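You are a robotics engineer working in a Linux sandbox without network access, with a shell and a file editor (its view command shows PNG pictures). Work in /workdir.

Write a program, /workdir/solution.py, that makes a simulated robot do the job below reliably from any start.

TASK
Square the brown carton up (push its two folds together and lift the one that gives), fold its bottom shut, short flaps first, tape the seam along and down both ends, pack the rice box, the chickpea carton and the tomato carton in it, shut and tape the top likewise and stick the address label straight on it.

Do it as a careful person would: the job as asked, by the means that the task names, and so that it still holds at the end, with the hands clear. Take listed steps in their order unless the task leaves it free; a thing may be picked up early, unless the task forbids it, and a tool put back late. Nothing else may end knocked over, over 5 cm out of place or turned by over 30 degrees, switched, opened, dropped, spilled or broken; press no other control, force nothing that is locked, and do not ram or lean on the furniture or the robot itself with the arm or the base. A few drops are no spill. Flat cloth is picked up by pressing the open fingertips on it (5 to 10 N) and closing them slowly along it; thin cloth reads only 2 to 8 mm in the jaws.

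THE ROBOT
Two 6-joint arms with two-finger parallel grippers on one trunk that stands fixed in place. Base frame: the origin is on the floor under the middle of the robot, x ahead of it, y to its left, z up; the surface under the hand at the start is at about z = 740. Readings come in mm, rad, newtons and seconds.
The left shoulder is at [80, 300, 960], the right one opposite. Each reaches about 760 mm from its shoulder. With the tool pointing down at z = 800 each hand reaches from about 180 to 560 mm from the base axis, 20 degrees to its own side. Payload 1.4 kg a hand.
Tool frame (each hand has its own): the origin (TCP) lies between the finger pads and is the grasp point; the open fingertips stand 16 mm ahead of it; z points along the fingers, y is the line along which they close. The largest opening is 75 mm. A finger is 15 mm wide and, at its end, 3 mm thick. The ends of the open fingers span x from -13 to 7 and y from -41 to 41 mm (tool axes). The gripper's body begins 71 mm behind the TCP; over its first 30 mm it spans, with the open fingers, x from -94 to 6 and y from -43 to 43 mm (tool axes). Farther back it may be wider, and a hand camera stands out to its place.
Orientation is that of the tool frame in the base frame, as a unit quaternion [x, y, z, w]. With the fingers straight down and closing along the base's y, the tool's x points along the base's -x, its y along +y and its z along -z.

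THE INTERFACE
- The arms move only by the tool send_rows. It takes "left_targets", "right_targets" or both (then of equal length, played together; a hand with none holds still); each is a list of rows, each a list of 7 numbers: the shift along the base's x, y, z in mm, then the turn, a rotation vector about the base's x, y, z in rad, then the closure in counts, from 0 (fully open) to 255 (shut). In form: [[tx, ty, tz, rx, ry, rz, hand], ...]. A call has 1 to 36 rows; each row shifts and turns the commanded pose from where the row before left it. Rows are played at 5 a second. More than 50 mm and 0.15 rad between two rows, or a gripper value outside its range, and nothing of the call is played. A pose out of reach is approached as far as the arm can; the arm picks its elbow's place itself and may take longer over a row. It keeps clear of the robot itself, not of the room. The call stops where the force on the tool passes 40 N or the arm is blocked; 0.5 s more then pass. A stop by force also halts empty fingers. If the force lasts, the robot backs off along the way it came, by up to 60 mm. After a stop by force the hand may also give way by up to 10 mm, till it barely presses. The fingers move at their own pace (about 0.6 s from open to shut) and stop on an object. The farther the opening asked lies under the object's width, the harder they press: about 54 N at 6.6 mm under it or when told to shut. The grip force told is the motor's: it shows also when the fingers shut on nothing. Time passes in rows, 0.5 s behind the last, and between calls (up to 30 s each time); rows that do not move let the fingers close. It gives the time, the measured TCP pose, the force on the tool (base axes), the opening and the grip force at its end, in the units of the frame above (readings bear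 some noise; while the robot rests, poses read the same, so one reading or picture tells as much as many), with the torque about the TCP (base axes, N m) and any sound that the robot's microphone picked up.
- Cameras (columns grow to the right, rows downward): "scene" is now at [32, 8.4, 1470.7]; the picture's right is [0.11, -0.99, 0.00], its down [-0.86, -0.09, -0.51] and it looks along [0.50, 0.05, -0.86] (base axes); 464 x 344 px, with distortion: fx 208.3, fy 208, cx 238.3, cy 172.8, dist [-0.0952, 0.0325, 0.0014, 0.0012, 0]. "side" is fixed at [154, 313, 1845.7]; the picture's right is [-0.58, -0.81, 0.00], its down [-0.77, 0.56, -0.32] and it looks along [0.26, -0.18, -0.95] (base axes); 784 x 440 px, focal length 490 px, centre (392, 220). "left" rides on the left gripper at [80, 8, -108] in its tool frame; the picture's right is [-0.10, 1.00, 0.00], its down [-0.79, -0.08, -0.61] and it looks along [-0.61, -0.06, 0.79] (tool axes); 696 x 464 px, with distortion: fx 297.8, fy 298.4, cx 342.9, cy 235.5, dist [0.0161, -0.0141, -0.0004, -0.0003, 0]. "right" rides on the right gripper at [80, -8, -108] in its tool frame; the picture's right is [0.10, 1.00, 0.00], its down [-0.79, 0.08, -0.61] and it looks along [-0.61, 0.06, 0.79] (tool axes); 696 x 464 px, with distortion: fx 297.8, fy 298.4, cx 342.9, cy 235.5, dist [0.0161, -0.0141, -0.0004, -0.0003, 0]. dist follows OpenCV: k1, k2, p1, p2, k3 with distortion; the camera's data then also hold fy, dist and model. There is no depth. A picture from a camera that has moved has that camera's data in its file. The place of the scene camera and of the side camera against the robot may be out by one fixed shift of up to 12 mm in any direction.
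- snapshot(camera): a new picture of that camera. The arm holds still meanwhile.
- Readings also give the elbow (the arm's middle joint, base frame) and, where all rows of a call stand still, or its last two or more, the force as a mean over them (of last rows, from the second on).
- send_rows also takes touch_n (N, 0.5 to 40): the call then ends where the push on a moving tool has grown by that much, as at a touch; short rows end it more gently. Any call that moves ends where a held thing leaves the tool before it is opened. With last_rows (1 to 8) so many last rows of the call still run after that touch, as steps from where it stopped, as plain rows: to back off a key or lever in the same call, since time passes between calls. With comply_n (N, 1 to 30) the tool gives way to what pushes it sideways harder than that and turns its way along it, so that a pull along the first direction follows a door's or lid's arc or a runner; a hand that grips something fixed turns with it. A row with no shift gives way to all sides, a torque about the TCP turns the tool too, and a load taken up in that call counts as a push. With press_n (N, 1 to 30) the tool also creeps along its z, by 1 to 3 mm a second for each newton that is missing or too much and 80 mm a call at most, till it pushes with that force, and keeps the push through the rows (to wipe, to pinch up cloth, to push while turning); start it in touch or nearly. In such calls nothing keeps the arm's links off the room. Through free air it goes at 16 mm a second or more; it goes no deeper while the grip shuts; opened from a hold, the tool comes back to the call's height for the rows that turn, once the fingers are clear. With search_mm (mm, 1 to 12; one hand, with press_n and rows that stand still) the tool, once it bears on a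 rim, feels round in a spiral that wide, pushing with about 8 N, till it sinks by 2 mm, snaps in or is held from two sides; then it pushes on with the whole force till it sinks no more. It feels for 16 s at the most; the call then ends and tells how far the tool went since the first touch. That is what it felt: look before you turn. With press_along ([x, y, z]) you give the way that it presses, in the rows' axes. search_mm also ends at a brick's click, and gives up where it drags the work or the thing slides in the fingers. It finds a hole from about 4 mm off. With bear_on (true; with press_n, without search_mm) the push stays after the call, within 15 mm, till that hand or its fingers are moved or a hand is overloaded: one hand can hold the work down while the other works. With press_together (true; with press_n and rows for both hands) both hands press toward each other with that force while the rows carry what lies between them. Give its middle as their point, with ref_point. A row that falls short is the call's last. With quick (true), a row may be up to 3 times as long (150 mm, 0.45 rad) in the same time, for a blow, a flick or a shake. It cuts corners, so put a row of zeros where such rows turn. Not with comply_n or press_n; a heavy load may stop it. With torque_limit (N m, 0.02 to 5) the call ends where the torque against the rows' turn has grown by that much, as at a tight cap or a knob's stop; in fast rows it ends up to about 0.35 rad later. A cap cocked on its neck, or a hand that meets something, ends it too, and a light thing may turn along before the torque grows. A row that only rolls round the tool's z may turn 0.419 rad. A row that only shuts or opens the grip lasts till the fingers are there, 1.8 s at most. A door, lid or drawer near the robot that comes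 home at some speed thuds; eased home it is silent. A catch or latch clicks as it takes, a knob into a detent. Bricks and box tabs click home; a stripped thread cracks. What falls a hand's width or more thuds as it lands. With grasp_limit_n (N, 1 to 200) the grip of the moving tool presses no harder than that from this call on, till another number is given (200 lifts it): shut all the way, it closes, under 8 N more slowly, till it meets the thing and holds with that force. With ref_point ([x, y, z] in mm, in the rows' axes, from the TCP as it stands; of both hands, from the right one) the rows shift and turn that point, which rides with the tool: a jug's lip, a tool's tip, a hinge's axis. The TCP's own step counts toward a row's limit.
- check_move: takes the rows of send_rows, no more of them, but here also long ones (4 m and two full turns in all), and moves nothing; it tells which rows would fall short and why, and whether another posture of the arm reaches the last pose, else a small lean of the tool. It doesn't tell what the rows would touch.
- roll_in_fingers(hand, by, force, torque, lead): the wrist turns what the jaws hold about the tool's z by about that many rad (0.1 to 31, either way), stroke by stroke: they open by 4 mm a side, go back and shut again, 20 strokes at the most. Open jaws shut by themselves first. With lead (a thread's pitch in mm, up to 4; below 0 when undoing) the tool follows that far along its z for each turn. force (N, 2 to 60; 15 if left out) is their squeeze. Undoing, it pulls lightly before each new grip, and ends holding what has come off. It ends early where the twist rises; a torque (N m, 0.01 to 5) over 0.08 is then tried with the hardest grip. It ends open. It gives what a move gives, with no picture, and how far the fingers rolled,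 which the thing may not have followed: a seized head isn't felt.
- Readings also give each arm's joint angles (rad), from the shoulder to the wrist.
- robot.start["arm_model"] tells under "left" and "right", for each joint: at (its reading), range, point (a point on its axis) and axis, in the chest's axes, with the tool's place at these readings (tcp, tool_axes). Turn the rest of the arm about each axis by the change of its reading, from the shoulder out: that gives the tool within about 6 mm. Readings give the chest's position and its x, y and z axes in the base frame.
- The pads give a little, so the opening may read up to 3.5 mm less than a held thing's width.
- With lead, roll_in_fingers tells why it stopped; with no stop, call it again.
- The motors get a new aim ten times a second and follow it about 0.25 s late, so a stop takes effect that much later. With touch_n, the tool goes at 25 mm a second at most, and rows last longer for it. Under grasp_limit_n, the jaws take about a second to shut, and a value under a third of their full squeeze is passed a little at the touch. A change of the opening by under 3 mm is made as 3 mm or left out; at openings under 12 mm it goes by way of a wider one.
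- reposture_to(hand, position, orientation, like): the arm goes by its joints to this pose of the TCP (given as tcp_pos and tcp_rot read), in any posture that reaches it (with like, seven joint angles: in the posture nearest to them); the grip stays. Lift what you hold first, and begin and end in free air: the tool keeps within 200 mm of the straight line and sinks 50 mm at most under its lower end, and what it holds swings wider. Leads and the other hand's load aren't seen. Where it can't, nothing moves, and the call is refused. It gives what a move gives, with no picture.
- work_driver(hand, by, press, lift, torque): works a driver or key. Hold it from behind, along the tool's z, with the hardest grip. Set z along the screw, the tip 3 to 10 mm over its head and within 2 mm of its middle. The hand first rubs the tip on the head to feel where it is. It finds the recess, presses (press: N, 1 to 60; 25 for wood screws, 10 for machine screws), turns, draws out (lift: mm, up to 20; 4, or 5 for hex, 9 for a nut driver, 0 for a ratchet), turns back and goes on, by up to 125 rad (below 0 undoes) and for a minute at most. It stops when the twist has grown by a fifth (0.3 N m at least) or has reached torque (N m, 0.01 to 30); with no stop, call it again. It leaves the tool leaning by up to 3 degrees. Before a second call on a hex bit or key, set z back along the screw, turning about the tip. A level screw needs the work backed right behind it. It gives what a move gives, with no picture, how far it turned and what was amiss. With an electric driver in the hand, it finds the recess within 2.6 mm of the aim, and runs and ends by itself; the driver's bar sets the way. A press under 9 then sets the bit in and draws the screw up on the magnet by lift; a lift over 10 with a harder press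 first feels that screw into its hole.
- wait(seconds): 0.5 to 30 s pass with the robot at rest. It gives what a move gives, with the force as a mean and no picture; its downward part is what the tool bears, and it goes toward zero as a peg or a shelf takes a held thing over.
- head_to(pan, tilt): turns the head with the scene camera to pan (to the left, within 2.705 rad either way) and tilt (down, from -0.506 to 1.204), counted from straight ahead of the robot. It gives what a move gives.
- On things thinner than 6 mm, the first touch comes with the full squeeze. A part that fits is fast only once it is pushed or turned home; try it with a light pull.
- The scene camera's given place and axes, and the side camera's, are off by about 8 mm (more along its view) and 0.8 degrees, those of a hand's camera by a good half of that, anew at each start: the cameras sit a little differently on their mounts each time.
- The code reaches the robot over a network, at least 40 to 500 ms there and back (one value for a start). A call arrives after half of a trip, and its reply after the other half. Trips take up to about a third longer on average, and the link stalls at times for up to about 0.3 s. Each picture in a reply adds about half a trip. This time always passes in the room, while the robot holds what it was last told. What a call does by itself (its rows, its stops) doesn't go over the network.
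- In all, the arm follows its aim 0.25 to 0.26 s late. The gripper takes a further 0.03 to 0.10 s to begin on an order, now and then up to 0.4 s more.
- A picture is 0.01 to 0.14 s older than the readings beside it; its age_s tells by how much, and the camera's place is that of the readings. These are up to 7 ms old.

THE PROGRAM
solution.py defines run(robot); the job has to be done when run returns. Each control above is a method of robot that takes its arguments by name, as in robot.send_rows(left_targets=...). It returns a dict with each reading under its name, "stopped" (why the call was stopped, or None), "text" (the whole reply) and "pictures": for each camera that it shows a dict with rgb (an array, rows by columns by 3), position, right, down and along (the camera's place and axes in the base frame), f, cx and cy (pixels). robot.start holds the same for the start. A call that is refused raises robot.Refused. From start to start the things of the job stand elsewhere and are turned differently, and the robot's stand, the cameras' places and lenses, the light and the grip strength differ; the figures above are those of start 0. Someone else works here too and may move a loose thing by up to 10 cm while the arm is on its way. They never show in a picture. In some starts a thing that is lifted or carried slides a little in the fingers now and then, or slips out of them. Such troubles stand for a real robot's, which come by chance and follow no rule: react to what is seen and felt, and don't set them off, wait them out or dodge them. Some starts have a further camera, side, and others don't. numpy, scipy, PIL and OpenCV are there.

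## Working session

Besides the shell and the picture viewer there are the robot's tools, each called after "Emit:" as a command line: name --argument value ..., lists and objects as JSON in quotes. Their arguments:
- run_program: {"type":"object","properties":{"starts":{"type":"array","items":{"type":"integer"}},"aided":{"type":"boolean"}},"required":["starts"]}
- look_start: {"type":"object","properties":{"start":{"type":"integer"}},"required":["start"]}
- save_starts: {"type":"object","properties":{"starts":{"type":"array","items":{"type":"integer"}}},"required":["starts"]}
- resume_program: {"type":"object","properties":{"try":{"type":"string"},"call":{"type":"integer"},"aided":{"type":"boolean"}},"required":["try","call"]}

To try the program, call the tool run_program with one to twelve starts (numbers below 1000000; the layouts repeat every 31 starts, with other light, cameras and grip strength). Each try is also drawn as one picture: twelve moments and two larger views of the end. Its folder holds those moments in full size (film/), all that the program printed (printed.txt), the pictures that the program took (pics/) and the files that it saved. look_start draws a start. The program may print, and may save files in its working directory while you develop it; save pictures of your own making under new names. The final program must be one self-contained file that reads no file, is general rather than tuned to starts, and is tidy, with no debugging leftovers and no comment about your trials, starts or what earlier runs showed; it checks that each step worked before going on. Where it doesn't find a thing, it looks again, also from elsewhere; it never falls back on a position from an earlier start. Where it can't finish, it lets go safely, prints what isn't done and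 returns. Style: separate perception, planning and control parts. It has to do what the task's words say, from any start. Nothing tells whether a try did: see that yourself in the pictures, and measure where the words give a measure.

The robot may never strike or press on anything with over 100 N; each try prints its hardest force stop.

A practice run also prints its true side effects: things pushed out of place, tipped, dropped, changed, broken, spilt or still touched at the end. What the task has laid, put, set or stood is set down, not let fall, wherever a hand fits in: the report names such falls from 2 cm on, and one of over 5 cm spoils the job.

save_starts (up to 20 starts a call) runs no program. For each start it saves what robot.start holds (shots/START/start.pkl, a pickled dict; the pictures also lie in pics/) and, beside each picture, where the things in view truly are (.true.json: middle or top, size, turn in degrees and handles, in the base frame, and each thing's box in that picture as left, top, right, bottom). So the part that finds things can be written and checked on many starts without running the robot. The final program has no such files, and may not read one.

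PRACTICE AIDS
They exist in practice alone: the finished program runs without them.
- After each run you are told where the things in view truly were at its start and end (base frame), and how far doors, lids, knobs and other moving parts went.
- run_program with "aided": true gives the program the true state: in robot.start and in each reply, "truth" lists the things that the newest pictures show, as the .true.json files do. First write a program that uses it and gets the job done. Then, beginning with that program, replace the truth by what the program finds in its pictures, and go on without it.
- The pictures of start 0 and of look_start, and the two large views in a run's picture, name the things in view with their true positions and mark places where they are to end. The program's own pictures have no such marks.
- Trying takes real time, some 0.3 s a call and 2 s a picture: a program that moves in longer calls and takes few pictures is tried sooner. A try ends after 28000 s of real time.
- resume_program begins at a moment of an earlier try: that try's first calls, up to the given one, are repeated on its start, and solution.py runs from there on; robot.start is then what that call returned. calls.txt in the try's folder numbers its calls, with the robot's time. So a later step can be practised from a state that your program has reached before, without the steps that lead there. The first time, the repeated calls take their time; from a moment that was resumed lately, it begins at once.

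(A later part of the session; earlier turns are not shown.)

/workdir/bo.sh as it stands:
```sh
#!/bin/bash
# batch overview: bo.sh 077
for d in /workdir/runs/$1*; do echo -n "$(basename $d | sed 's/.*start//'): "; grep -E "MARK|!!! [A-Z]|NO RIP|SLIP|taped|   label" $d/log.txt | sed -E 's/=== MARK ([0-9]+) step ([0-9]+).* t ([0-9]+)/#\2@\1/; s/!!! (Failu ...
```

Emit:
run_program --starts '[218,219,220,221,222,223,224,225,226,230,235,238]' --aided true

```text
start 218: the program ran to its end; ended at 195 s after 76 calls; force stops 0; side effects: none; picture: runs/079_start218/film.png
truly, at the start (base frame, mm): brown carton middle [352.0, 139.0, 742.0], turned -68.0 degrees; rice box middle [414.0, 442.0, 760.0], turned 145.0 degrees; brown carton inside top [311.0, 122.0, 828.0], turned -68.0 degrees; chickpea carton middle [274.0, 347.0, 761.0], turned 90.0 degrees; tomato carton middle [396.0, -405.0, 759.0], turned -32.0 degrees; address label middle [552.0, 356.0, 815.0], turned -106.0 degrees; brown carton back bottom flap middle [330.0, -54.0, 752.0], turned to 0.0 degrees (shut 90.0, open 0.0); brown carton front bottom flap middle [265.0, 103.0, 742.0], turned to 0.0 degrees (shut 90.0, open 0.0); brown carton left bottom flap middle [256.0, 137.0, 749.0], turned to 0.0 degrees (shut 90.0, open 0.0); brown carton back wall middle [416.0, -18.0, 752.0], turned to 178.0 degrees (shut 90.0, open 0.0); brown carton left wall middle [339.0, 172.0, 749.0], turned to 2.0 degrees (shut 90.0, open 0.0); brown carton left top flap middle [422.0, 206.0, 749.0], turned to 0.0 degrees (shut 90.0, open 0.0); brown carton back top flap middle [503.0, 17.0, 752.0], turned to 0.0 degrees (shut 90.0, open 0.0); brown carton front top flap middle [439.0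, 175.0, 742.0], turned to 0.0 degrees (shut 90.0, open 0.0); label feeder middle [577.0, 349.0, 777.0], turned -106.0 degrees; red tape gun middle [515.0, -240.0, 769.0], turned -9.0 degrees
truly, at the end (base frame, mm): brown carton middle [352.0, 139.0, 742.0], turned -68.0 degrees; rice box middle [414.0, 442.0, 760.0], turned 145.0 degrees; brown carton inside top [311.0, 122.0, 828.0], turned -68.0 degrees; chickpea carton middle [274.0, 347.0, 761.0], turned 90.0 degrees; tomato carton middle [359.0, -485.0, 759.0], turned -29.0 degrees; address label middle [552.0, 356.0, 815.0], turned -106.0 degrees
truly, parts that move: brown carton back bottom flap turns from 90 (shut) to 0 (open) degrees: 0 at the start, 0 to 0 on the way, 0 at the end; brown carton front bottom flap turns from 90 (shut) to 0 (open) degrees: 0 at the start, 0 to 0 on the way, 0 at the end; brown carton left bottom flap turns from 90 (shut) to 0 (open) degrees: 0 at the start, 0 to 0 on the way, 0 at the end; brown carton back wall turns from 90 (shut) to 0 (open) degrees: 178 at the start, 178 to 178 on the way, 178 at the end; brown carton left wall turns from 90 (shut) to 0 (open) degrees: 2 at the start, 2 to 2 on the way, 2 at the end; brown carton left top flap turns from 90 (shut) to 0 (open) degrees: 0 at the start, 0 to 0 on the way, 0 at the end; brown carton back top flap turns from 90 (shut) to 0 (open) degrees: 0 at the start, 0 to 0 on the way, 0 at the end; brown carton front top flap turns from 90 (shut) to 0 (open) degrees: 0 at the start, 0 to 0 on the way, 0 at the end

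start 219: the program ran to its end; ended at 1371 s after 631 calls; force stops 0; side effects: none; picture: runs/079_start219/film.png
truly, at the start (base frame, mm): rice box middle [379.0, 538.0, 760.0], turned -77.0 degrees; brown carton inside top [431.0, 155.0, 828.0], turned -92.0 degrees; chickpea carton middle [364.0, 338.0, 761.0], turned -162.0 degrees; tomato carton middle [433.0, -401.0, 759.0], turned -43.0 degrees; address label middle [528.0, 469.0, 815.0], turned -87.0 degrees; brown carton back bottom flap middle [374.0, -12.0, 752.0], turned to 0.0 degrees (shut 90.0, open 0.0); brown carton right bottom flap middle [377.0, -47.0, 745.0], turned to -0.0 degrees (shut 90.0, open 0.0); brown carton back wall middle [468.0, -16.0, 752.0], turned to 178.0 degrees (shut 90.0, open 0.0); brown carton front bottom flap middle [381.0, 158.0, 742.0], turned to 0.0 degrees (shut 90.0, open 0.0); brown carton left bottom flap middle [387.0, 192.0, 749.0], turned to 0.0 degrees (shut 90.0, open 0.0); red tape gun middle [466.0, -206.0, 769.0], turned 2.0 degrees; brown carton left wall middle [477.0, 189.0, 749.0], turned to 2.0 degrees (shut 90.0, open 0.0); brown carton back top flap middle [562.0, -20.0, 752.0], turned to 0.0 degrees (shut 90.0, open 0.0); brown carton front top flap middle [569.0, 150.0, 742.0], turned to 0.0 degrees (shut 90.0, open 0.0); brown carton left top flap middle [567.0, 185.0, 749.0], turned to 0.0 degrees (shut 90.0, open 0.0)
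truly, at the end (base frame, mm): rice box middle [500.0, 4.0, 767.0], turned 89.0 degrees; chickpea carton middle [420.0, 10.0, 768.0], turned 91.0 degrees; tomato carton middle [463.0, -14.0, 807.0], turned 89.0 degrees; address label middle [431.0, 24.0, 845.0], turned -177.0 degrees
truly, parts that move: brown carton back bottom flap turns from 90 (shut) to 0 (open) degrees: 0 at the start, -1.6 to 90.5 on the way, 90 at the end; brown carton right bottom flap turns from 90 (shut) to 0 (open) degrees: -0 at the start, -0 to 172 on the way, 89.7 at the end; brown carton back wall turns from 90 (shut) to 0 (open) degrees: 178 at the start, 45 to 178 on the way, 92.2 at the end; brown carton front bottom flap turns from 90 (shut) to 0 (open) degrees: 0 at the start, -1 to 90.4 on the way, 90 at the end; brown carton left bottom flap turns from 90 (shut) to 0 (open) degrees: 0 at the start, 0 to 172 on the way, 89.7 at the end; brown carton left wall turns from 90 (shut) to 0 (open) degrees: 2 at the start, 2 to 135 on the way, 87.8 at the end; brown carton back top flap turns from 90 (shut) to 0 (open) degrees: 0 at the start, 0 to 90.3 on the way, 90.1 at the end; brown carton front top flap turns from 90 (shut) to 0 (open) degrees: 0 at the start, -4.2 to 90.3 on the way, 90.1 at the end

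start 220: the program ran to its end; ended at 1112 s after 560 calls; force stops 0; side effects: none; picture: runs/079_start220/film.png
truly, at the start (base frame, mm): brown carton middle [481.0, 167.0, 742.0], turned -76.0 degrees; rice box middle [457.0, 514.0, 760.0], turned -101.0 degrees; brown carton inside top [438.0, 156.0, 828.0], turned -76.0 degrees; chickpea carton middle [455.0, 362.0, 761.0], turned 11.0 degrees; tomato carton middle [554.0, -406.0, 759.0], turned 161.0 degrees; address label middle [583.0, 406.0, 815.0], turned -94.0 degrees; brown carton back bottom flap middle [432.0, -21.0, 752.0], turned to 0.0 degrees (shut 90.0, open 0.0); brown carton front bottom flap middle [390.0, 144.0, 742.0], turned to 0.0 degrees (shut 90.0, open 0.0); brown carton right bottom flap middle [445.0, -54.0, 745.0], turned to -0.0 degrees (shut 90.0, open 0.0); brown carton left bottom flap middle [385.0, 179.0, 749.0], turned to 0.0 degrees (shut 90.0, open 0.0); brown carton back wall middle [523.0, 3.0, 752.0], turned to 178.0 degrees (shut 90.0, open 0.0); brown carton left wall middle [472.0, 201.0, 749.0], turned to 2.0 degrees (shut 90.0, open 0.0); brown carton back top flap middle [614.0, 26.0, 752.0], turned to 0.0 degrees (shut 90.0, open 0.0); brown carton front top flap middle [572.0, 191.0, 742.0], turned to 0.0 degrees (shut 90.0, open 0.0); brown carton left top flap middle [559.0, 224.0, 749.0], turned to 0.0 degrees (shut 90.0, open 0.0); red tape gun middle [514.0, -251.0, 769.0], turned 2.0 degrees
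truly, at the end (base frame, mm): rice box middle [497.0, -42.0, 767.0], turned 85.0 degrees; chickpea carton middle [420.0, -39.0, 768.0], turned -95.0 degrees; tomato carton middle [456.0, -45.0, 808.0], turned -95.0 degrees; address label middle [424.0, -17.0, 845.0], turned 177.0 degrees
truly, parts that move: brown carton back bottom flap turns from 90 (shut) to 0 (open) degrees: 0 at the start, -0.7 to 90.4 on the way, 90 at the end; brown carton front bottom flap turns from 90 (shut) to 0 (open) degrees: 0 at the start, 0 to 90.4 on the way, 90 at the end; brown carton right bottom flap turns from 90 (shut) to 0 (open) degrees: -0 at the start, -0 to 172 on the way, 89.7 at the end; brown carton left bottom flap turns from 90 (shut) to 0 (open) degrees: 0 at the start, 0 to 172 on the way, 89.7 at the end; brown carton back wall turns from 90 (shut) to 0 (open) degrees: 178 at the start, 45 to 178 on the way, 92.3 at the end; brown carton left wall turns from 90 (shut) to 0 (open) degrees: 2 at the start, 2 to 135 on the way, 87.7 at the end; brown carton back top flap turns from 90 (shut) to 0 (open) degrees: 0 at the start, -0.1 to 90.3 on the way, 90 at the end; brown carton front top flap turns from 90 (shut) to 0 (open) degrees: 0 at the start, -3.9 to 90.3 on the way, 90.1 at the end

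start 221: the program ran to its end; ended at 970 s after 475 calls; force stops 0; side effects: none; picture: runs/079_start221/film.png
truly, at the start (base frame, mm): brown carton middle [465.0, 107.0, 742.0], turned -90.0 degrees; rice box middle [395.0, 490.0, 760.0], turned 48.0 degrees; brown carton inside top [420.0, 107.0, 828.0], turned -90.0 degrees; chickpea carton middle [453.0, 309.0, 761.0], turned -15.0 degrees; tomato carton middle [433.0, -404.0, 759.0], turned -91.0 degrees; address label middle [570.0, 358.0, 815.0], turned -90.0 degrees; brown carton back bottom flap middle [371.0, -62.0, 752.0], turned to 0.0 degrees (shut 90.0, open 0.0); brown carton left bottom flap middle [375.0, 143.0, 749.0], turned to 0.0 degrees (shut 90.0, open 0.0); brown carton back wall middle [465.0, -62.0, 752.0], turned to 178.0 degrees (shut 90.0, open 0.0); brown carton front bottom flap middle [371.0, 107.0, 742.0], turned to 0.0 degrees (shut 90.0, open 0.0); brown carton left wall middle [465.0, 143.0, 749.0], turned to 2.0 degrees (shut 90.0, open 0.0); label feeder middle [596.0, 357.0, 777.0], turned -90.0 degrees; brown carton left top flap middle [555.0, 143.0, 749.0], turned to 0.0 degrees (shut 90.0, open 0.0); brown carton back top flap middle [559.0, -62.0, 752.0], turned to 0.0 degrees (shut 90.0, open 0.0); brown carton front top flap middle [559.0, 107.0, 742.0], turned to 0.0 degrees (shut 90.0, open 0.0); red tape gun middle [494.0, -277.0, 769.0], turned 0.0 degrees
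truly, at the end (base frame, mm): brown carton middle [548.0, -98.0, 792.0], turned -85.0 degrees; rice box middle [509.0, -134.0, 767.0], turned -88.0 degrees; brown carton inside top [462.0, -106.0, 748.0], turned -85.0 degrees; chickpea carton middle [428.0, -145.0, 768.0], turned -88.0 degrees; tomato carton middle [470.0, -145.0, 807.0], turned 98.0 degrees; address label middle [570.0, 357.0, 815.0], turned -90.0 degrees
truly, parts that move: brown carton back bottom flap turns from 90 (shut) to 0 (open) degrees: 0 at the start, 0 to 90.4 on the way, 90 at the end; brown carton left bottom flap turns from 90 (shut) to 0 (open) degrees: 0 at the start, 0 to 172 on the way, 89.7 at the end; brown carton back wall turns from 90 (shut) to 0 (open) degrees: 178 at the start, 45 to 178 on the way, 92.2 at the end; brown carton front bottom flap turns from 90 (shut) to 0 (open) degrees: 0 at the start, -1.8 to 90.4 on the way, 90 at the end; brown carton left wall turns from 90 (shut) to 0 (open) degrees: 2 at the start, 2 to 135 on the way, 87.8 at the end; brown carton left top flap turns from 90 (shut) to 0 (open) degrees: 0 at the start, -105.7 to 172 on the way, 95.6 at the end; brown carton back top flap turns from 90 (shut) to 0 (open) degrees: 0 at the start, -1.9 to 90.3 on the way, 49.7 at the end; brown carton front top flap turns from 90 (shut) to 0 (open) degrees: 0 at the start, -1.2 to 90.3 on the way, 50.3 at the end

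start 222: the program ran to its end; ended at 1010 s after 456 calls; force stops 2, the hardest at 44 N; side effects: none; picture: runs/079_start222/film.png
truly, at the start (base frame, mm): brown carton middle [442.0, -9.0, 742.0], turned -84.0 degrees; rice box middle [426.0, 395.0, 760.0], turned -98.0 degrees; brown carton inside top [397.0, -14.0, 828.0], turned -84.0 degrees; chickpea carton middle [429.0, 188.0, 761.0], turned -163.0 degrees; tomato carton middle [405.0, -550.0, 759.0], turned 141.0 degrees; address label middle [659.0, 227.0, 815.0], turned -99.0 degrees; brown carton left bottom flap middle [348.0, 16.0, 749.0], turned to 0.0 degrees (shut 90.0, open 0.0); brown carton left wall middle [438.0, 26.0, 749.0], turned to 2.0 degrees (shut 90.0, open 0.0); brown carton front bottom flap middle [348.0, -19.0, 742.0], turned to 0.0 degrees (shut 90.0, open 0.0); brown carton back bottom flap middle [367.0, -188.0, 752.0], turned to 0.0 degrees (shut 90.0, open 0.0); brown carton left top flap middle [527.0, 36.0, 749.0], turned to 0.0 degrees (shut 90.0, open 0.0); brown carton back wall middle [460.0, -178.0, 752.0], turned to 178.0 degrees (shut 90.0, open 0.0); brown carton front top flap middle [535.0, 2.0, 742.0], turned to 0.0 degrees (shut 90.0, open 0.0); brown carton back top flap middle [553.0, -167.0, 752.0], turned to 0.0 degrees (shut 90.0, open 0.0); label feeder middle [684.0, 223.0, 777.0], turned -99.0 degrees
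truly, at the end (base frame, mm): brown carton middle [535.0, -131.0, 792.0], turned -91.0 degrees; rice box middle [490.0, -140.0, 767.0], turned 88.0 degrees; brown carton inside top [449.0, -130.0, 748.0], turned -91.0 degrees; chickpea carton middle [414.0, -147.0, 768.0], turned -92.0 degrees; tomato carton middle [448.0, -153.0, 808.0], turned -83.0 degrees; address label middle [659.0, 227.0, 815.0], turned -99.0 degrees; red tape gun middle [449.0, -610.0, 769.0], turned 39.0 degrees
truly, parts that move: brown carton left bottom flap turns from 90 (shut) to 0 (open) degrees: 0 at the start, 0 to 172 on the way, 90 at the end; brown carton left wall turns from 90 (shut) to 0 (open) degrees: 2 at the start, 2 to 135 on the way, 89.1 at the end; brown carton front bottom flap turns from 90 (shut) to 0 (open) degrees: 0 at the start, -1.5 to 90.4 on the way, 90 at the end; brown carton back bottom flap turns from 90 (shut) to 0 (open) degrees: 0 at the start, -1.4 to 90.4 on the way, 90.3 at the end; brown carton left top flap turns from 90 (shut) to 0 (open) degrees: 0 at the start, -110.3 to 126.6 on the way, 73.1 at the end; brown carton back wall turns from 90 (shut) to 0 (open) degrees: 178 at the start, 45 to 178 on the way, 90.9 at the end; brown carton front top flap turns from 90 (shut) to 0 (open) degrees: 0 at the start, -5.6 to 4.4 on the way, 0.3 at the end; brown carton back top flap turns from 90 (shut) to 0 (open) degrees: 0 at the start, -1.8 to 7.8 on the way, 1.9 at the end

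start 223: the program ran to its end; ended at 769 s after 358 calls; force stops 0; side effects: none; picture: runs/079_start223/film.png
truly, at the start (base frame, mm): brown carton middle [447.0, 113.0, 742.0], turned -77.0 degrees; rice box middle [458.0, 475.0, 760.0], turned -9.0 degrees; brown carton inside top [404.0, 104.0, 828.0], turned -77.0 degrees; chickpea carton middle [458.0, 344.0, 761.0], turned 64.0 degrees; tomato carton middle [505.0, -454.0, 759.0], turned 26.0 degrees; address label middle [680.0, 339.0, 815.0], turned -105.0 degrees; brown carton back bottom flap middle [393.0, -73.0, 752.0], turned to 0.0 degrees (shut 90.0, open 0.0); brown carton front bottom flap middle [356.0, 93.0, 742.0], turned to 0.0 degrees (shut 90.0, open 0.0); brown carton left wall middle [440.0, 148.0, 749.0], turned to 2.0 degrees (shut 90.0, open 0.0); brown carton left bottom flap middle [352.0, 128.0, 749.0], turned to 0.0 degrees (shut 90.0, open 0.0); brown carton back wall middle [484.0, -52.0, 752.0], turned to 178.0 degrees (shut 90.0, open 0.0); brown carton left top flap middle [527.0, 167.0, 749.0], turned to 0.0 degrees (shut 90.0, open 0.0); brown carton front top flap middle [539.0, 134.0, 742.0], turned to 0.0 degrees (shut 90.0, open 0.0); brown carton back top flap middle [576.0, -32.0, 752.0], turned to 0.0 degrees (shut 90.0, open 0.0); label feeder middle [705.0, 332.0, 777.0], turned -105.0 degrees
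truly, at the end (base frame, mm): brown carton middle [502.0, 2.0, 792.0], turned -92.0 degrees; rice box middle [456.0, -17.0, 767.0], turned -91.0 degrees; brown carton inside top [415.0, 5.0, 748.0], turned -92.0 degrees; chickpea carton middle [377.0, -22.0, 768.0], turned 91.0 degrees; tomato carton middle [400.0, -496.0, 759.0], turned 30.0 degrees; address label middle [680.0, 339.0, 815.0], turned -105.0 degrees; red tape gun middle [452.0, -602.0, 769.0], turned 32.0 degrees
truly, parts that move: brown carton back bottom flap turns from 90 (shut) to 0 (open) degrees: 0 at the start, -3.4 to 90.5 on the way, 90.1 at the end; brown carton front bottom flap turns from 90 (shut) to 0 (open) degrees: 0 at the start, 0 to 90.4 on the way, 90.2 at the end; brown carton left wall turns from 90 (shut) to 0 (open) degrees: 2 at the start, 2 to 135 on the way, 87.7 at the end; brown carton left bottom flap turns from 90 (shut) to 0 (open) degrees: 0 at the start, 0 to 172 on the way, 89.9 at the end; brown carton back wall turns from 90 (shut) to 0 (open) degrees: 178 at the start, 45 to 178 on the way, 92.3 at the end; brown carton left top flap turns from 90 (shut) to 0 (open) degrees: 0 at the start, -105.9 to 0 on the way, -53.9 at the end; brown carton front top flap turns from 90 (shut) to 0 (open) degrees: 0 at the start, -4.8 to 2.2 on the way, -1.3 at the end; brown carton back top flap turns from 90 (shut) to 0 (open) degrees: 0 at the start, -0.2 to 6.7 on the way, 0.9 at the end

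start 224: the program ran to its end; ended at 257 s after 121 calls; force stops 0; side effects: none; picture: runs/079_start224/film.png
truly, at the start (base frame, mm): brown carton middle [425.0, 41.0, 742.0], turned -62.0 degrees; rice box middle [390.0, 379.0, 760.0], turned 98.0 degrees; brown carton inside top [386.0, 20.0, 828.0], turned -62.0 degrees; chickpea carton middle [382.0, 233.0, 761.0], turned 11.0 degrees; tomato carton middle [361.0, -480.0, 759.0], turned -93.0 degrees; address label middle [583.0, 266.0, 815.0], turned -81.0 degrees; brown carton front bottom flap middle [342.0, -2.0, 742.0], turned to 0.0 degrees (shut 90.0, open 0.0); brown carton left bottom flap middle [329.0, 30.0, 749.0], turned to 0.0 degrees (shut 90.0, open 0.0); brown carton left wall middle [409.0, 72.0, 749.0], turned to 2.0 degrees (shut 90.0, open 0.0); brown carton left top flap middle [488.0, 114.0, 749.0], turned to 0.0 degrees (shut 90.0, open 0.0); brown carton back bottom flap middle [421.0, -153.0, 752.0], turned to 0.0 degrees (shut 90.0, open 0.0); brown carton front top flap middle [508.0, 85.0, 742.0], turned to 0.0 degrees (shut 90.0, open 0.0); label feeder middle [609.0, 270.0, 777.0], turned -81.0 degrees; brown carton back wall middle [504.0, -109.0, 752.0], turned to 178.0 degrees (shut 90.0, open 0.0); brown carton back top flap middle [587.0, -66.0, 752.0], turned to 0.0 degrees (shut 90.0, open 0.0); red tape gun middle [543.0, -302.0, 769.0], turned -1.0 degrees
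truly, at the end (base frame, mm): brown carton middle [353.0, -37.0, 876.0], turned 1.0 degrees; rice box middle [356.0, 389.0, 760.0], turned 72.0 degrees; brown carton inside top [351.0, 50.0, 921.0], turned 1.0 degrees; chickpea carton middle [557.0, 418.0, 761.0], turned 12.0 degrees; tomato carton middle [361.0, -480.0, 759.0], turned -93.0 degrees; address label middle [583.0, 266.0, 815.0], turned -81.0 degrees; red tape gun middle [436.0, -638.0, 769.0], turned 31.0 degrees
truly, parts that move: brown carton front bottom flap turns from 90 (shut) to 0 (open) degrees: 0 at the start, 0 to 1.4 on the way, 1.4 at the end; brown carton left bottom flap turns from 90 (shut) to 0 (open) degrees: 0 at the start, -0.2 to 0 on the way, -0.2 at the end; brown carton left wall turns from 90 (shut) to 0 (open) degrees: 2 at the start, 2 to 135 on the way, 43.6 at the end; brown carton left top flap turns from 90 (shut) to 0 (open) degrees: 0 at the start, 0 to 0 on the way, 0 at the end; brown carton back bottom flap turns from 90 (shut) to 0 (open) degrees: 0 at the start, 0 to 1.4 on the way, 1.4 at the end; brown carton front top flap turns from 90 (shut) to 0 (open) degrees: 0 at the start, -0.5 to 0.1 on the way, -0.2 at the end; brown carton back wall turns from 90 (shut) to 0 (open) degrees: 178 at the start, 45 to 178 on the way, 136.4 at the end; brown carton back top flap turns from 90 (shut) to 0 (open) degrees: 0 at the start, -0.2 to 0.9 on the way, -0.1 at the end

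start 225: the program ran to its end; ended at 1159 s after 576 calls; force stops 0; side effects: none; picture: runs/079_start225/film.png
truly, at the start (base frame, mm): brown carton middle [524.0, 119.0, 742.0], turned -90.0 degrees; rice box middle [455.0, 478.0, 760.0], turned 22.0 degrees; brown carton inside top [479.0, 119.0, 828.0], turned -90.0 degrees; chickpea carton middle [489.0, 337.0, 761.0], turned -74.0 degrees; tomato carton middle [451.0, -393.0, 759.0], turned 164.0 degrees; address label middle [649.0, 341.0, 815.0], turned -67.0 degrees; brown carton left bottom flap middle [433.0, 153.0, 749.0], turned to 0.0 degrees (shut 90.0, open 0.0); brown carton front bottom flap middle [430.0, 118.0, 742.0], turned to 0.0 degrees (shut 90.0, open 0.0); brown carton left wall middle [523.0, 154.0, 749.0], turned to 2.0 degrees (shut 90.0, open 0.0); brown carton back bottom flap middle [431.0, -52.0, 752.0], turned to 0.0 degrees (shut 90.0, open 0.0); brown carton right bottom flap middle [435.0, -87.0, 745.0], turned to -0.0 degrees (shut 90.0, open 0.0); brown carton left top flap middle [613.0, 155.0, 749.0], turned to 0.0 degrees (shut 90.0, open 0.0); brown carton back wall middle [525.0, -51.0, 752.0], turned to 178.0 degrees (shut 90.0, open 0.0); brown carton front top flap middle [618.0, 120.0, 742.0], turned to 0.0 degrees (shut 90.0, open 0.0); label feeder middle [673.0, 352.0, 777.0], turned -67.0 degrees; brown carton back top flap middle [619.0, -50.0, 752.0], turned to 0.0 degrees (shut 90.0, open 0.0)
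truly, at the end (base frame, mm): rice box middle [503.0, -38.0, 767.0], turned -92.0 degrees; brown carton inside top [460.0, -3.0, 748.0], turned -91.0 degrees; chickpea carton middle [419.0, -37.0, 768.0], turned 91.0 degrees; tomato carton middle [462.0, -40.0, 807.0], turned -88.0 degrees; address label middle [422.0, -5.0, 845.0], turned 179.0 degrees
truly, parts that move: brown carton left bottom flap turns from 90 (shut) to 0 (open) degrees: 0 at the start, 0 to 172 on the way, 89.7 at the end; brown carton front bottom flap turns from 90 (shut) to 0 (open) degrees: 0 at the start, -2.7 to 90.4 on the way, 90 at the end; brown carton left wall turns from 90 (shut) to 0 (open) degrees: 2 at the start, 2 to 135 on the way, 87.8 at the end; brown carton back bottom flap turns from 90 (shut) to 0 (open) degrees: 0 at the start, -1.5 to 90.5 on the way, 90 at the end; brown carton right bottom flap turns from 90 (shut) to 0 (open) degrees: -0 at the start, -0 to 172 on the way, 89.7 at the end; brown carton left top flap turns from 90 (shut) to 0 (open) degrees: 0 at the start, -100.8 to 172 on the way, 94.9 at the end; brown carton back wall turns from 90 (shut) to 0 (open) degrees: 178 at the start, 45 to 178 on the way, 92.2 at the end; brown carton front top flap turns from 90 (shut) to 0 (open) degrees: 0 at the start, -1.2 to 90.3 on the way, 90.1 at the end

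start 226: the program ran to its end; ended at 291 s after 138 calls; force stops 0; side effects: none; picture: runs/079_start226/film.png
truly, at the start (base frame, mm): brown carton middle [501.0, 55.0, 742.0], turned -85.0 degrees; rice box middle [412.0, 443.0, 760.0], turned -109.0 degrees; brown carton inside top [456.0, 51.0, 828.0], turned -85.0 degrees; chickpea carton middle [510.0, 291.0, 761.0], turned -141.0 degrees; tomato carton middle [519.0, -503.0, 759.0], turned -177.0 degrees; address label middle [689.0, 317.0, 815.0], turned -101.0 degrees; brown carton back bottom flap middle [423.0, -123.0, 752.0], turned to 0.0 degrees (shut 90.0, open 0.0); brown carton front bottom flap middle [407.0, 46.0, 742.0], turned to 0.0 degrees (shut 90.0, open 0.0); brown carton back wall middle [516.0, -115.0, 752.0], turned to 178.0 degrees (shut 90.0, open 0.0); brown carton left bottom flap middle [408.0, 82.0, 749.0], turned to 0.0 degrees (shut 90.0, open 0.0); brown carton left wall middle [498.0, 90.0, 749.0], turned to 2.0 degrees (shut 90.0, open 0.0); brown carton back top flap middle [609.0, -106.0, 752.0], turned to 0.0 degrees (shut 90.0, open 0.0); brown carton left top flap middle [587.0, 98.0, 749.0], turned to 0.0 degrees (shut 90.0, open 0.0); brown carton front top flap middle [594.0, 63.0, 742.0], turned to 0.0 degrees (shut 90.0, open 0.0); red tape gun middle [583.0, -340.0, 769.0], turned 12.0 degrees; label feeder middle [715.0, 312.0, 777.0], turned -101.0 degrees
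truly, at the end (base frame, mm): brown carton middle [421.0, -37.0, 876.0], turned -34.0 degrees; rice box middle [412.0, 443.0, 760.0], turned -109.0 degrees; brown carton inside top [470.0, 35.0, 921.0], turned -34.0 degrees; chickpea carton middle [556.0, 432.0, 761.0], turned -135.0 degrees; tomato carton middle [519.0, -503.0, 759.0], turned -177.0 degrees; address label middle [689.0, 317.0, 815.0], turned -101.0 degrees; red tape gun middle [438.0, -631.0, 769.0], turned 16.0 degrees
truly, parts that move: brown carton back bottom flap turns from 90 (shut) to 0 (open) degrees: 0 at the start, 0 to 0.1 on the way, 0.1 at the end; brown carton front bottom flap turns from 90 (shut) to 0 (open) degrees: 0 at the start, 0 to 0.1 on the way, 0.1 at the end; brown carton back wall turns from 90 (shut) to 0 (open) degrees: 178 at the start, 45 to 178 on the way, 118.3 at the end; brown carton left bottom flap turns from 90 (shut) to 0 (open) degrees: 0 at the start, 0 to 0 on the way, -0 at the end; brown carton left wall turns from 90 (shut) to 0 (open) degrees: 2 at the start, 2 to 135 on the way, 61.7 at the end; brown carton back top flap turns from 90 (shut) to 0 (open) degrees: 0 at the start, 0 to 1.2 on the way, 0.7 at the end; brown carton left top flap turns from 90 (shut) to 0 (open) degrees: 0 at the start, 0 to 0.4 on the way, 0.3 at the end; brown carton front top flap turns from 90 (shut) to 0 (open) degrees: 0 at the start, 0 to 4.3 on the way, 0.6 at the end

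start 230: the program ran to its end; ended at 315 s after 114 calls; force stops 0; side effects: none; picture: runs/079_start230/film.png
truly, at the start (base frame, mm): brown carton middle [517.0, 27.0, 742.0], turned -90.0 degrees; rice box middle [477.0, 326.0, 760.0], turned -51.0 degrees; brown carton inside top [472.0, 27.0, 828.0], turned -90.0 degrees; chickpea carton middle [527.0, 207.0, 761.0], turned 175.0 degrees; tomato carton middle [520.0, -559.0, 759.0], turned 117.0 degrees; address label middle [734.0, 218.0, 815.0], turned -55.0 degrees; brown carton back bottom flap middle [422.0, -143.0, 752.0], turned to 0.0 degrees (shut 90.0, open 0.0); brown carton front bottom flap middle [423.0, 27.0, 742.0], turned to 0.0 degrees (shut 90.0, open 0.0); brown carton left bottom flap middle [427.0, 62.0, 749.0], turned to 0.0 degrees (shut 90.0, open 0.0); brown carton back wall middle [516.0, -143.0, 752.0], turned to 178.0 degrees (shut 90.0, open 0.0); brown carton left wall middle [517.0, 62.0, 749.0], turned to 2.0 degrees (shut 90.0, open 0.0); brown carton back top flap middle [610.0, -144.0, 752.0], turned to 0.0 degrees (shut 90.0, open 0.0); brown carton front top flap middle [611.0, 26.0, 742.0], turned to 0.0 degrees (shut 90.0, open 0.0); brown carton left top flap middle [607.0, 61.0, 749.0], turned to 0.0 degrees (shut 90.0, open 0.0)
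truly, at the end (base frame, mm): brown carton middle [517.0, 27.0, 742.0], turned -90.0 degrees; rice box middle [400.0, 363.0, 760.0], turned -90.0 degrees; brown carton inside top [472.0, 27.0, 828.0], turned -90.0 degrees; chickpea carton middle [577.0, 380.0, 761.0], turned 135.0 degrees; tomato carton middle [416.0, -442.0, 759.0], turned 124.0 degrees; address label middle [734.0, 218.0, 815.0], turned -55.0 degrees
truly, parts that move: brown carton back bottom flap turns from 90 (shut) to 0 (open) degrees: 0 at the start, 0 to 0 on the way, 0 at the end; brown carton front bottom flap turns from 90 (shut) to 0 (open) degrees: 0 at the start, 0 to 0 on the way, 0 at the end; brown carton left bottom flap turns from 90 (shut) to 0 (open) degrees: 0 at the start, 0 to 0 on the way, 0 at the end; brown carton back wall turns from 90 (shut) to 0 (open) degrees: 178 at the start, 178 to 178 on the way, 178 at the end; brown carton left wall turns from 90 (shut) to 0 (open) degrees: 2 at the start, 2 to 2 on the way, 2 at the end; brown carton back top flap turns from 90 (shut) to 0 (open) degrees: 0 at the start, 0 to 0 on the way, 0 at the end; brown carton front top flap turns from 90 (shut) to 0 (open) degrees: 0 at the start, 0 to 0 on the way, 0 at the end; brown carton left top flap turns from 90 (shut) to 0 (open) degrees: 0 at the start, 0 to 0 on the way, 0 at the end

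start 235: the program ran to its end; ended at 858 s after 376 calls; force stops 0; side effects: none; picture: runs/079_start235/film.png
truly, at the start (base frame, mm): brown carton middle [407.0, -79.0, 742.0], turned -65.0 degrees; rice box middle [382.0, 315.0, 760.0], turned 99.0 degrees; brown carton inside top [366.0, -98.0, 828.0], turned -65.0 degrees; chickpea carton middle [462.0, 138.0, 761.0], turned 8.0 degrees; tomato carton middle [414.0, -560.0, 759.0], turned 146.0 degrees; address label middle [504.0, 272.0, 815.0], turned -89.0 degrees; brown carton left bottom flap middle [310.0, -85.0, 749.0], turned to 0.0 degrees (shut 90.0, open 0.0); brown carton front bottom flap middle [322.0, -119.0, 742.0], turned to 0.0 degrees (shut 90.0, open 0.0); brown carton left wall middle [392.0, -47.0, 749.0], turned to 2.0 degrees (shut 90.0, open 0.0); brown carton back bottom flap middle [394.0, -272.0, 752.0], turned to 0.0 degrees (shut 90.0, open 0.0); brown carton back wall middle [479.0, -232.0, 752.0], turned to 178.0 degrees (shut 90.0, open 0.0); brown carton left top flap middle [473.0, -9.0, 749.0], turned to 0.0 degrees (shut 90.0, open 0.0); brown carton front top flap middle [492.0, -39.0, 742.0], turned to 0.0 degrees (shut 90.0, open 0.0); brown carton back top flap middle [564.0, -192.0, 752.0], turned to 0.0 degrees (shut 90.0, open 0.0); label feeder middle [530.0, 273.0, 777.0], turned -89.0 degrees; red tape gun middle [503.0, -429.0, 769.0], turned 1.0 degrees
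truly, at the end (base frame, mm): brown carton middle [534.0, -32.0, 792.0], turned -93.0 degrees; rice box middle [489.0, -60.0, 767.0], turned -94.0 degrees; brown carton inside top [448.0, -27.0, 748.0], turned -93.0 degrees; chickpea carton middle [410.0, -54.0, 768.0], turned -92.0 degrees; tomato carton middle [441.0, -725.0, 759.0], turned 134.0 degrees; address label middle [504.0, 272.0, 815.0], turned -89.0 degrees; red tape gun middle [425.0, -593.0, 769.0], turned 30.0 degrees
truly, parts that move: brown carton left bottom flap turns from 90 (shut) to 0 (open) degrees: 0 at the start, 0 to 172 on the way, 89.9 at the end; brown carton front bottom flap turns from 90 (shut) to 0 (open) degrees: 0 at the start, 0 to 90.5 on the way, 90.2 at the end; brown carton left wall turns from 90 (shut) to 0 (open) degrees: 2 at the start, 2 to 135 on the way, 87.7 at the end; brown carton back bottom flap turns from 90 (shut) to 0 (open) degrees: 0 at the start, -0.7 to 90.4 on the way, 90.1 at the end; brown carton back wall turns from 90 (shut) to 0 (open) degrees: 178 at the start, 45 to 178 on the way, 92.3 at the end; brown carton left top flap turns from 90 (shut) to 0 (open) degrees: 0 at the start, -105.5 to 10 on the way, -54.1 at the end; brown carton front top flap turns from 90 (shut) to 0 (open) degrees: 0 at the start, -2.4 to 3.3 on the way, -0.7 at the end; brown carton back top flap turns from 90 (shut) to 0 (open) degrees: 0 at the start, -5.9 to 4.9 on the way, 0.7 at the end

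start 238: the program ran to its end; ended at 1181 s after 620 calls; force stops 0; side effects: none; picture: runs/079_start238/film.png
truly, at the start (base frame, mm): brown carton middle [475.0, 42.0, 742.0], turned -95.0 degrees; rice box middle [429.0, 337.0, 760.0], turned 175.0 degrees; brown carton inside top [431.0, 46.0, 828.0], turned -95.0 degrees; chickpea carton middle [481.0, 252.0, 761.0], turned 6.0 degrees; tomato carton middle [356.0, -520.0, 759.0], turned 80.0 degrees; address label middle [635.0, 267.0, 815.0], turned -123.0 degrees; brown carton back bottom flap middle [367.0, -119.0, 752.0], turned to 0.0 degrees (shut 90.0, open 0.0); brown carton back wall middle [461.0, -127.0, 752.0], turned to 178.0 degrees (shut 90.0, open 0.0); brown carton front bottom flap middle [382.0, 50.0, 742.0], turned to 0.0 degrees (shut 90.0, open 0.0); brown carton left bottom flap middle [389.0, 85.0, 749.0], turned to 0.0 degrees (shut 90.0, open 0.0); brown carton left wall middle [479.0, 77.0, 749.0], turned to 2.0 degrees (shut 90.0, open 0.0); brown carton back top flap middle [554.0, -135.0, 752.0], turned to 0.0 degrees (shut 90.0, open 0.0); brown carton front top flap middle [569.0, 34.0, 742.0], turned to 0.0 degrees (shut 90.0, open 0.0); brown carton left top flap middle [568.0, 70.0, 749.0], turned to 0.0 degrees (shut 90.0, open 0.0); red tape gun middle [471.0, -345.0, 769.0], turned -13.0 degrees
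truly, at the end (base frame, mm): rice box middle [501.0, -125.0, 767.0], turned 93.0 degrees; chickpea carton middle [425.0, -129.0, 768.0], turned -87.0 degrees; tomato carton middle [465.0, -128.0, 807.0], turned -84.0 degrees; address label middle [435.0, -122.0, 845.0], turned -175.0 degrees
truly, parts that move: brown carton back bottom flap turns from 90 (shut) to 0 (open) degrees: 0 at the start, -1.8 to 90.3 on the way, 90 at the end; brown carton back wall turns from 90 (shut) to 0 (open) degrees: 178 at the start, 45 to 178 on the way, 92.2 at the end; brown carton front bottom flap turns from 90 (shut) to 0 (open) degrees: 0 at the start, -1.5 to 90.4 on the way, 90 at the end; brown carton left bottom flap turns from 90 (shut) to 0 (open) degrees: 0 at the start, 0 to 172 on the way, 89.7 at the end; brown carton left wall turns from 90 (shut) to 0 (open) degrees: 2 at the start, 2 to 135 on the way, 87.8 at the end; brown carton back top flap turns from 90 (shut) to 0 (open) degrees: 0 at the start, 0 to 90.3 on the way, 90.2 at the end; brown carton front top flap turns from 90 (shut) to 0 (open) degrees: 0 at the start, -3.9 to 90.3 on the way, 90.1 at the end; brown carton left top flap turns from 90 (shut) to 0 (open) degrees: 0 at the start, -109.8 to 172 on the way, 95.8 at the end
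```

```bash
cd /workdir; ./bo.sh 079 | sed -E 's/ label \[[^]]*\] -[0-9.]+//g' | cut -c1-420
```

```text
218: #1@6 ('the tape gun is not under the hand') ('the tape gun is not under the hand') ('the tape gun is not under the hand') 
219: #6@157  taped 1.0 #13@402 ('the tape has parted')  taped 1.0 #14@552   label [ -7.3 -27.4 2.1] 0.86 #16@631 
220: #6@171  taped 1.0 #13@396  taped 1.0 #14@482   label [ -4.3 -33.7 -1. ] 0.84 #16@560 
221: #6@172  taped 1.0 #13@409 ('the right hand lost what it held') ('the right hand lost what it held') ('the tape gun is not to be seen') ('the tape gun is not to be seen') 
222: #6@185  taped 1.0 #12@376 ('the carton has slid from under the fingertips') ('the carton has not followed') ('the carton has not followed') 
223: #6@172  taped 1.0 #11@353 ('no way found for fetching') ('no way found for fetching') ('no way found for fetching') 
224: #4@96 ('the carton is not to be seen') ('no way found for carrying') ('no way found for carrying') 
225: #1@6 ('the right hand lost what it held') #6@180  taped 1.0 #13@414  taped 1.0 #14@498   label [ 0.6 -38.6 -1.4] 0.84 #16@576 
226: #3@72  SLIP ('the carton has left the hands') #4@101  SLIP ('the carton has left the hands')  SLIP ('the carton has left the hands')  SLIP ('the carton has left the hands') ('no way found for carrying') ('no way found for carrying') 
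230: #1@6 ('the tape gun is not under the hand') ('the tape gun is not under the hand') ('the tape gun is not under the hand') 
235: #6@192  taped 1.0 #11@371 ('no way found for fetching') ('no way found for fetching') ('no way found for fetching') 
238: #4@96  SLIP ('the carton has left the hands') #6@207  taped 1.0 #11@377 ('the right hand lost what it held') ('the right hand lost what it held') #13@471  taped 1.0 #14@555   label [-10.7 -25.3 1.2] 0.87 #16@620 
```

```bash
cd /workdir; ls; wc -l src/*.py dev.py; ./bo.sh 079
```

```text
__pycache__
bo.sh
crop.py
dev.py
dry.py
dryall.sh
e.py
e1.py
e_full.py
e_gun.py
e_label.py
e_r.py
ed.py
ev.py
exp_head.py
kin.py
lg.sh
lib.py
mk.sh
ov.sh
p1.py
p2.py
p3.py
p4.py
p5.py
pics
plib.py
ptest.py
rl.sh
runs
shots
show.py
solution.py
src
src_old
src_v2
src_v3
src_v4
src_v5
src_v6
src_v7
src_v8
start0
t1.py
t10.py
t11.py
t12.py
t13.py
t14.py
t15.py
t16.py
t17.py
t18.py
t19.py
t2.py
t20.py
t21.py
t22.py
t23.py
t24.py
t25.py
t26.py
t27.py
t28.py
t29.py
t3.py
t30.py
t31.py
t32.py
t33.py
t34.py
t35.py
t36.py
t37.py
t38.py
t39.py
t4.py
t40.py
t41.py
t42.py
t43.py
t44.py
t45.py
t46.py
t47.py
t48.py
t49.py
t5.py
t6.py
t60.py
t61.py
t62.py
t63.py
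t64.py
t65.py
t66.py
t67.py
t68.py
t69.py
t7.py
t70.py
t8.py
t9.py
tools_mont.py
v
   133 src/00_base.py
   179 src/05_camera.py
   148 src/10_shapes.py
   171 src/12_things.py
   323 src/14_eyes.py
   667 src/15_plans.py
   166 src/20_control.py
   741 src/30_job.py
    16 src/40_run.py
   160 dev.py
  2704 total
218: #1@6 ('the tape gun is not under the hand') ('the tape gun is not under the hand') ('the tape gun is not under the hand') 
219: #6@157  taped 1.0 #13@402 ('the tape has parted')  taped 1.0 #14@552  label [-113.6 116.5 60. ] -0.98  label [ -7.3 -27.4 2.1] 0.86 #16@631 
220: #6@171  taped 1.0 #13@396  taped 1.0 #14@482  label [-118. 100.1 60.4] -0.96  label [ -4.3 -33.7 -1. ] 0.84 #16@560 
221: #6@172  taped 1.0 #13@409 ('the right hand lost what it held') ('the right hand lost what it held') ('the tape gun is not to be seen') ('the tape gun is not to be seen') 
222: #6@185  taped 1.0 #12@376 ('the carton has slid from under the fingertips') ('the carton has not followed') ('the carton has not followed') 
223: #6@172  taped 1.0 #11@353 ('no way found for fetching') ('no way found for fetching') ('no way found for fetching') 
224: #4@96 ('the carton is not to be seen') ('no way found for carrying') ('no way found for carrying') 
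225: #1@6 ('the right hand lost what it held') #6@180  taped 1.0 #13@414  taped 1.0 #14@498  label [-104.5 88.6 70. ] -0.96  label [ 0.6 -38.6 -1.4] 0.84 #16@576 
226: #3@72  SLIP ('the carton has left the hands') #4@101  SLIP ('the carton has left the hands')  SLIP ('the carton has left the hands')  SLIP ('the carton has left the hands') ('no way found for carrying') ('no way found for carrying') 
230: #1@6 ('the tape gun is not under the hand') ('the tape gun is not under the hand') ('the tape gun is not under the hand') 
235: #6@192  taped 1.0 #11@371 ('no way found for fetching') ('no way found for fetching') ('no way found for fetching') 
238: #4@96  SLIP ('the carton has left the hands') #6@207  taped 1.0 #11@377 ('the right hand lost what it held') ('the right hand lost what it held') #13@471  taped 1.0 #14@555  label [-106.9 117.5 70. ] -0.97  label [-10.7 -25.3 1.2] 0.87 #16@620 
```

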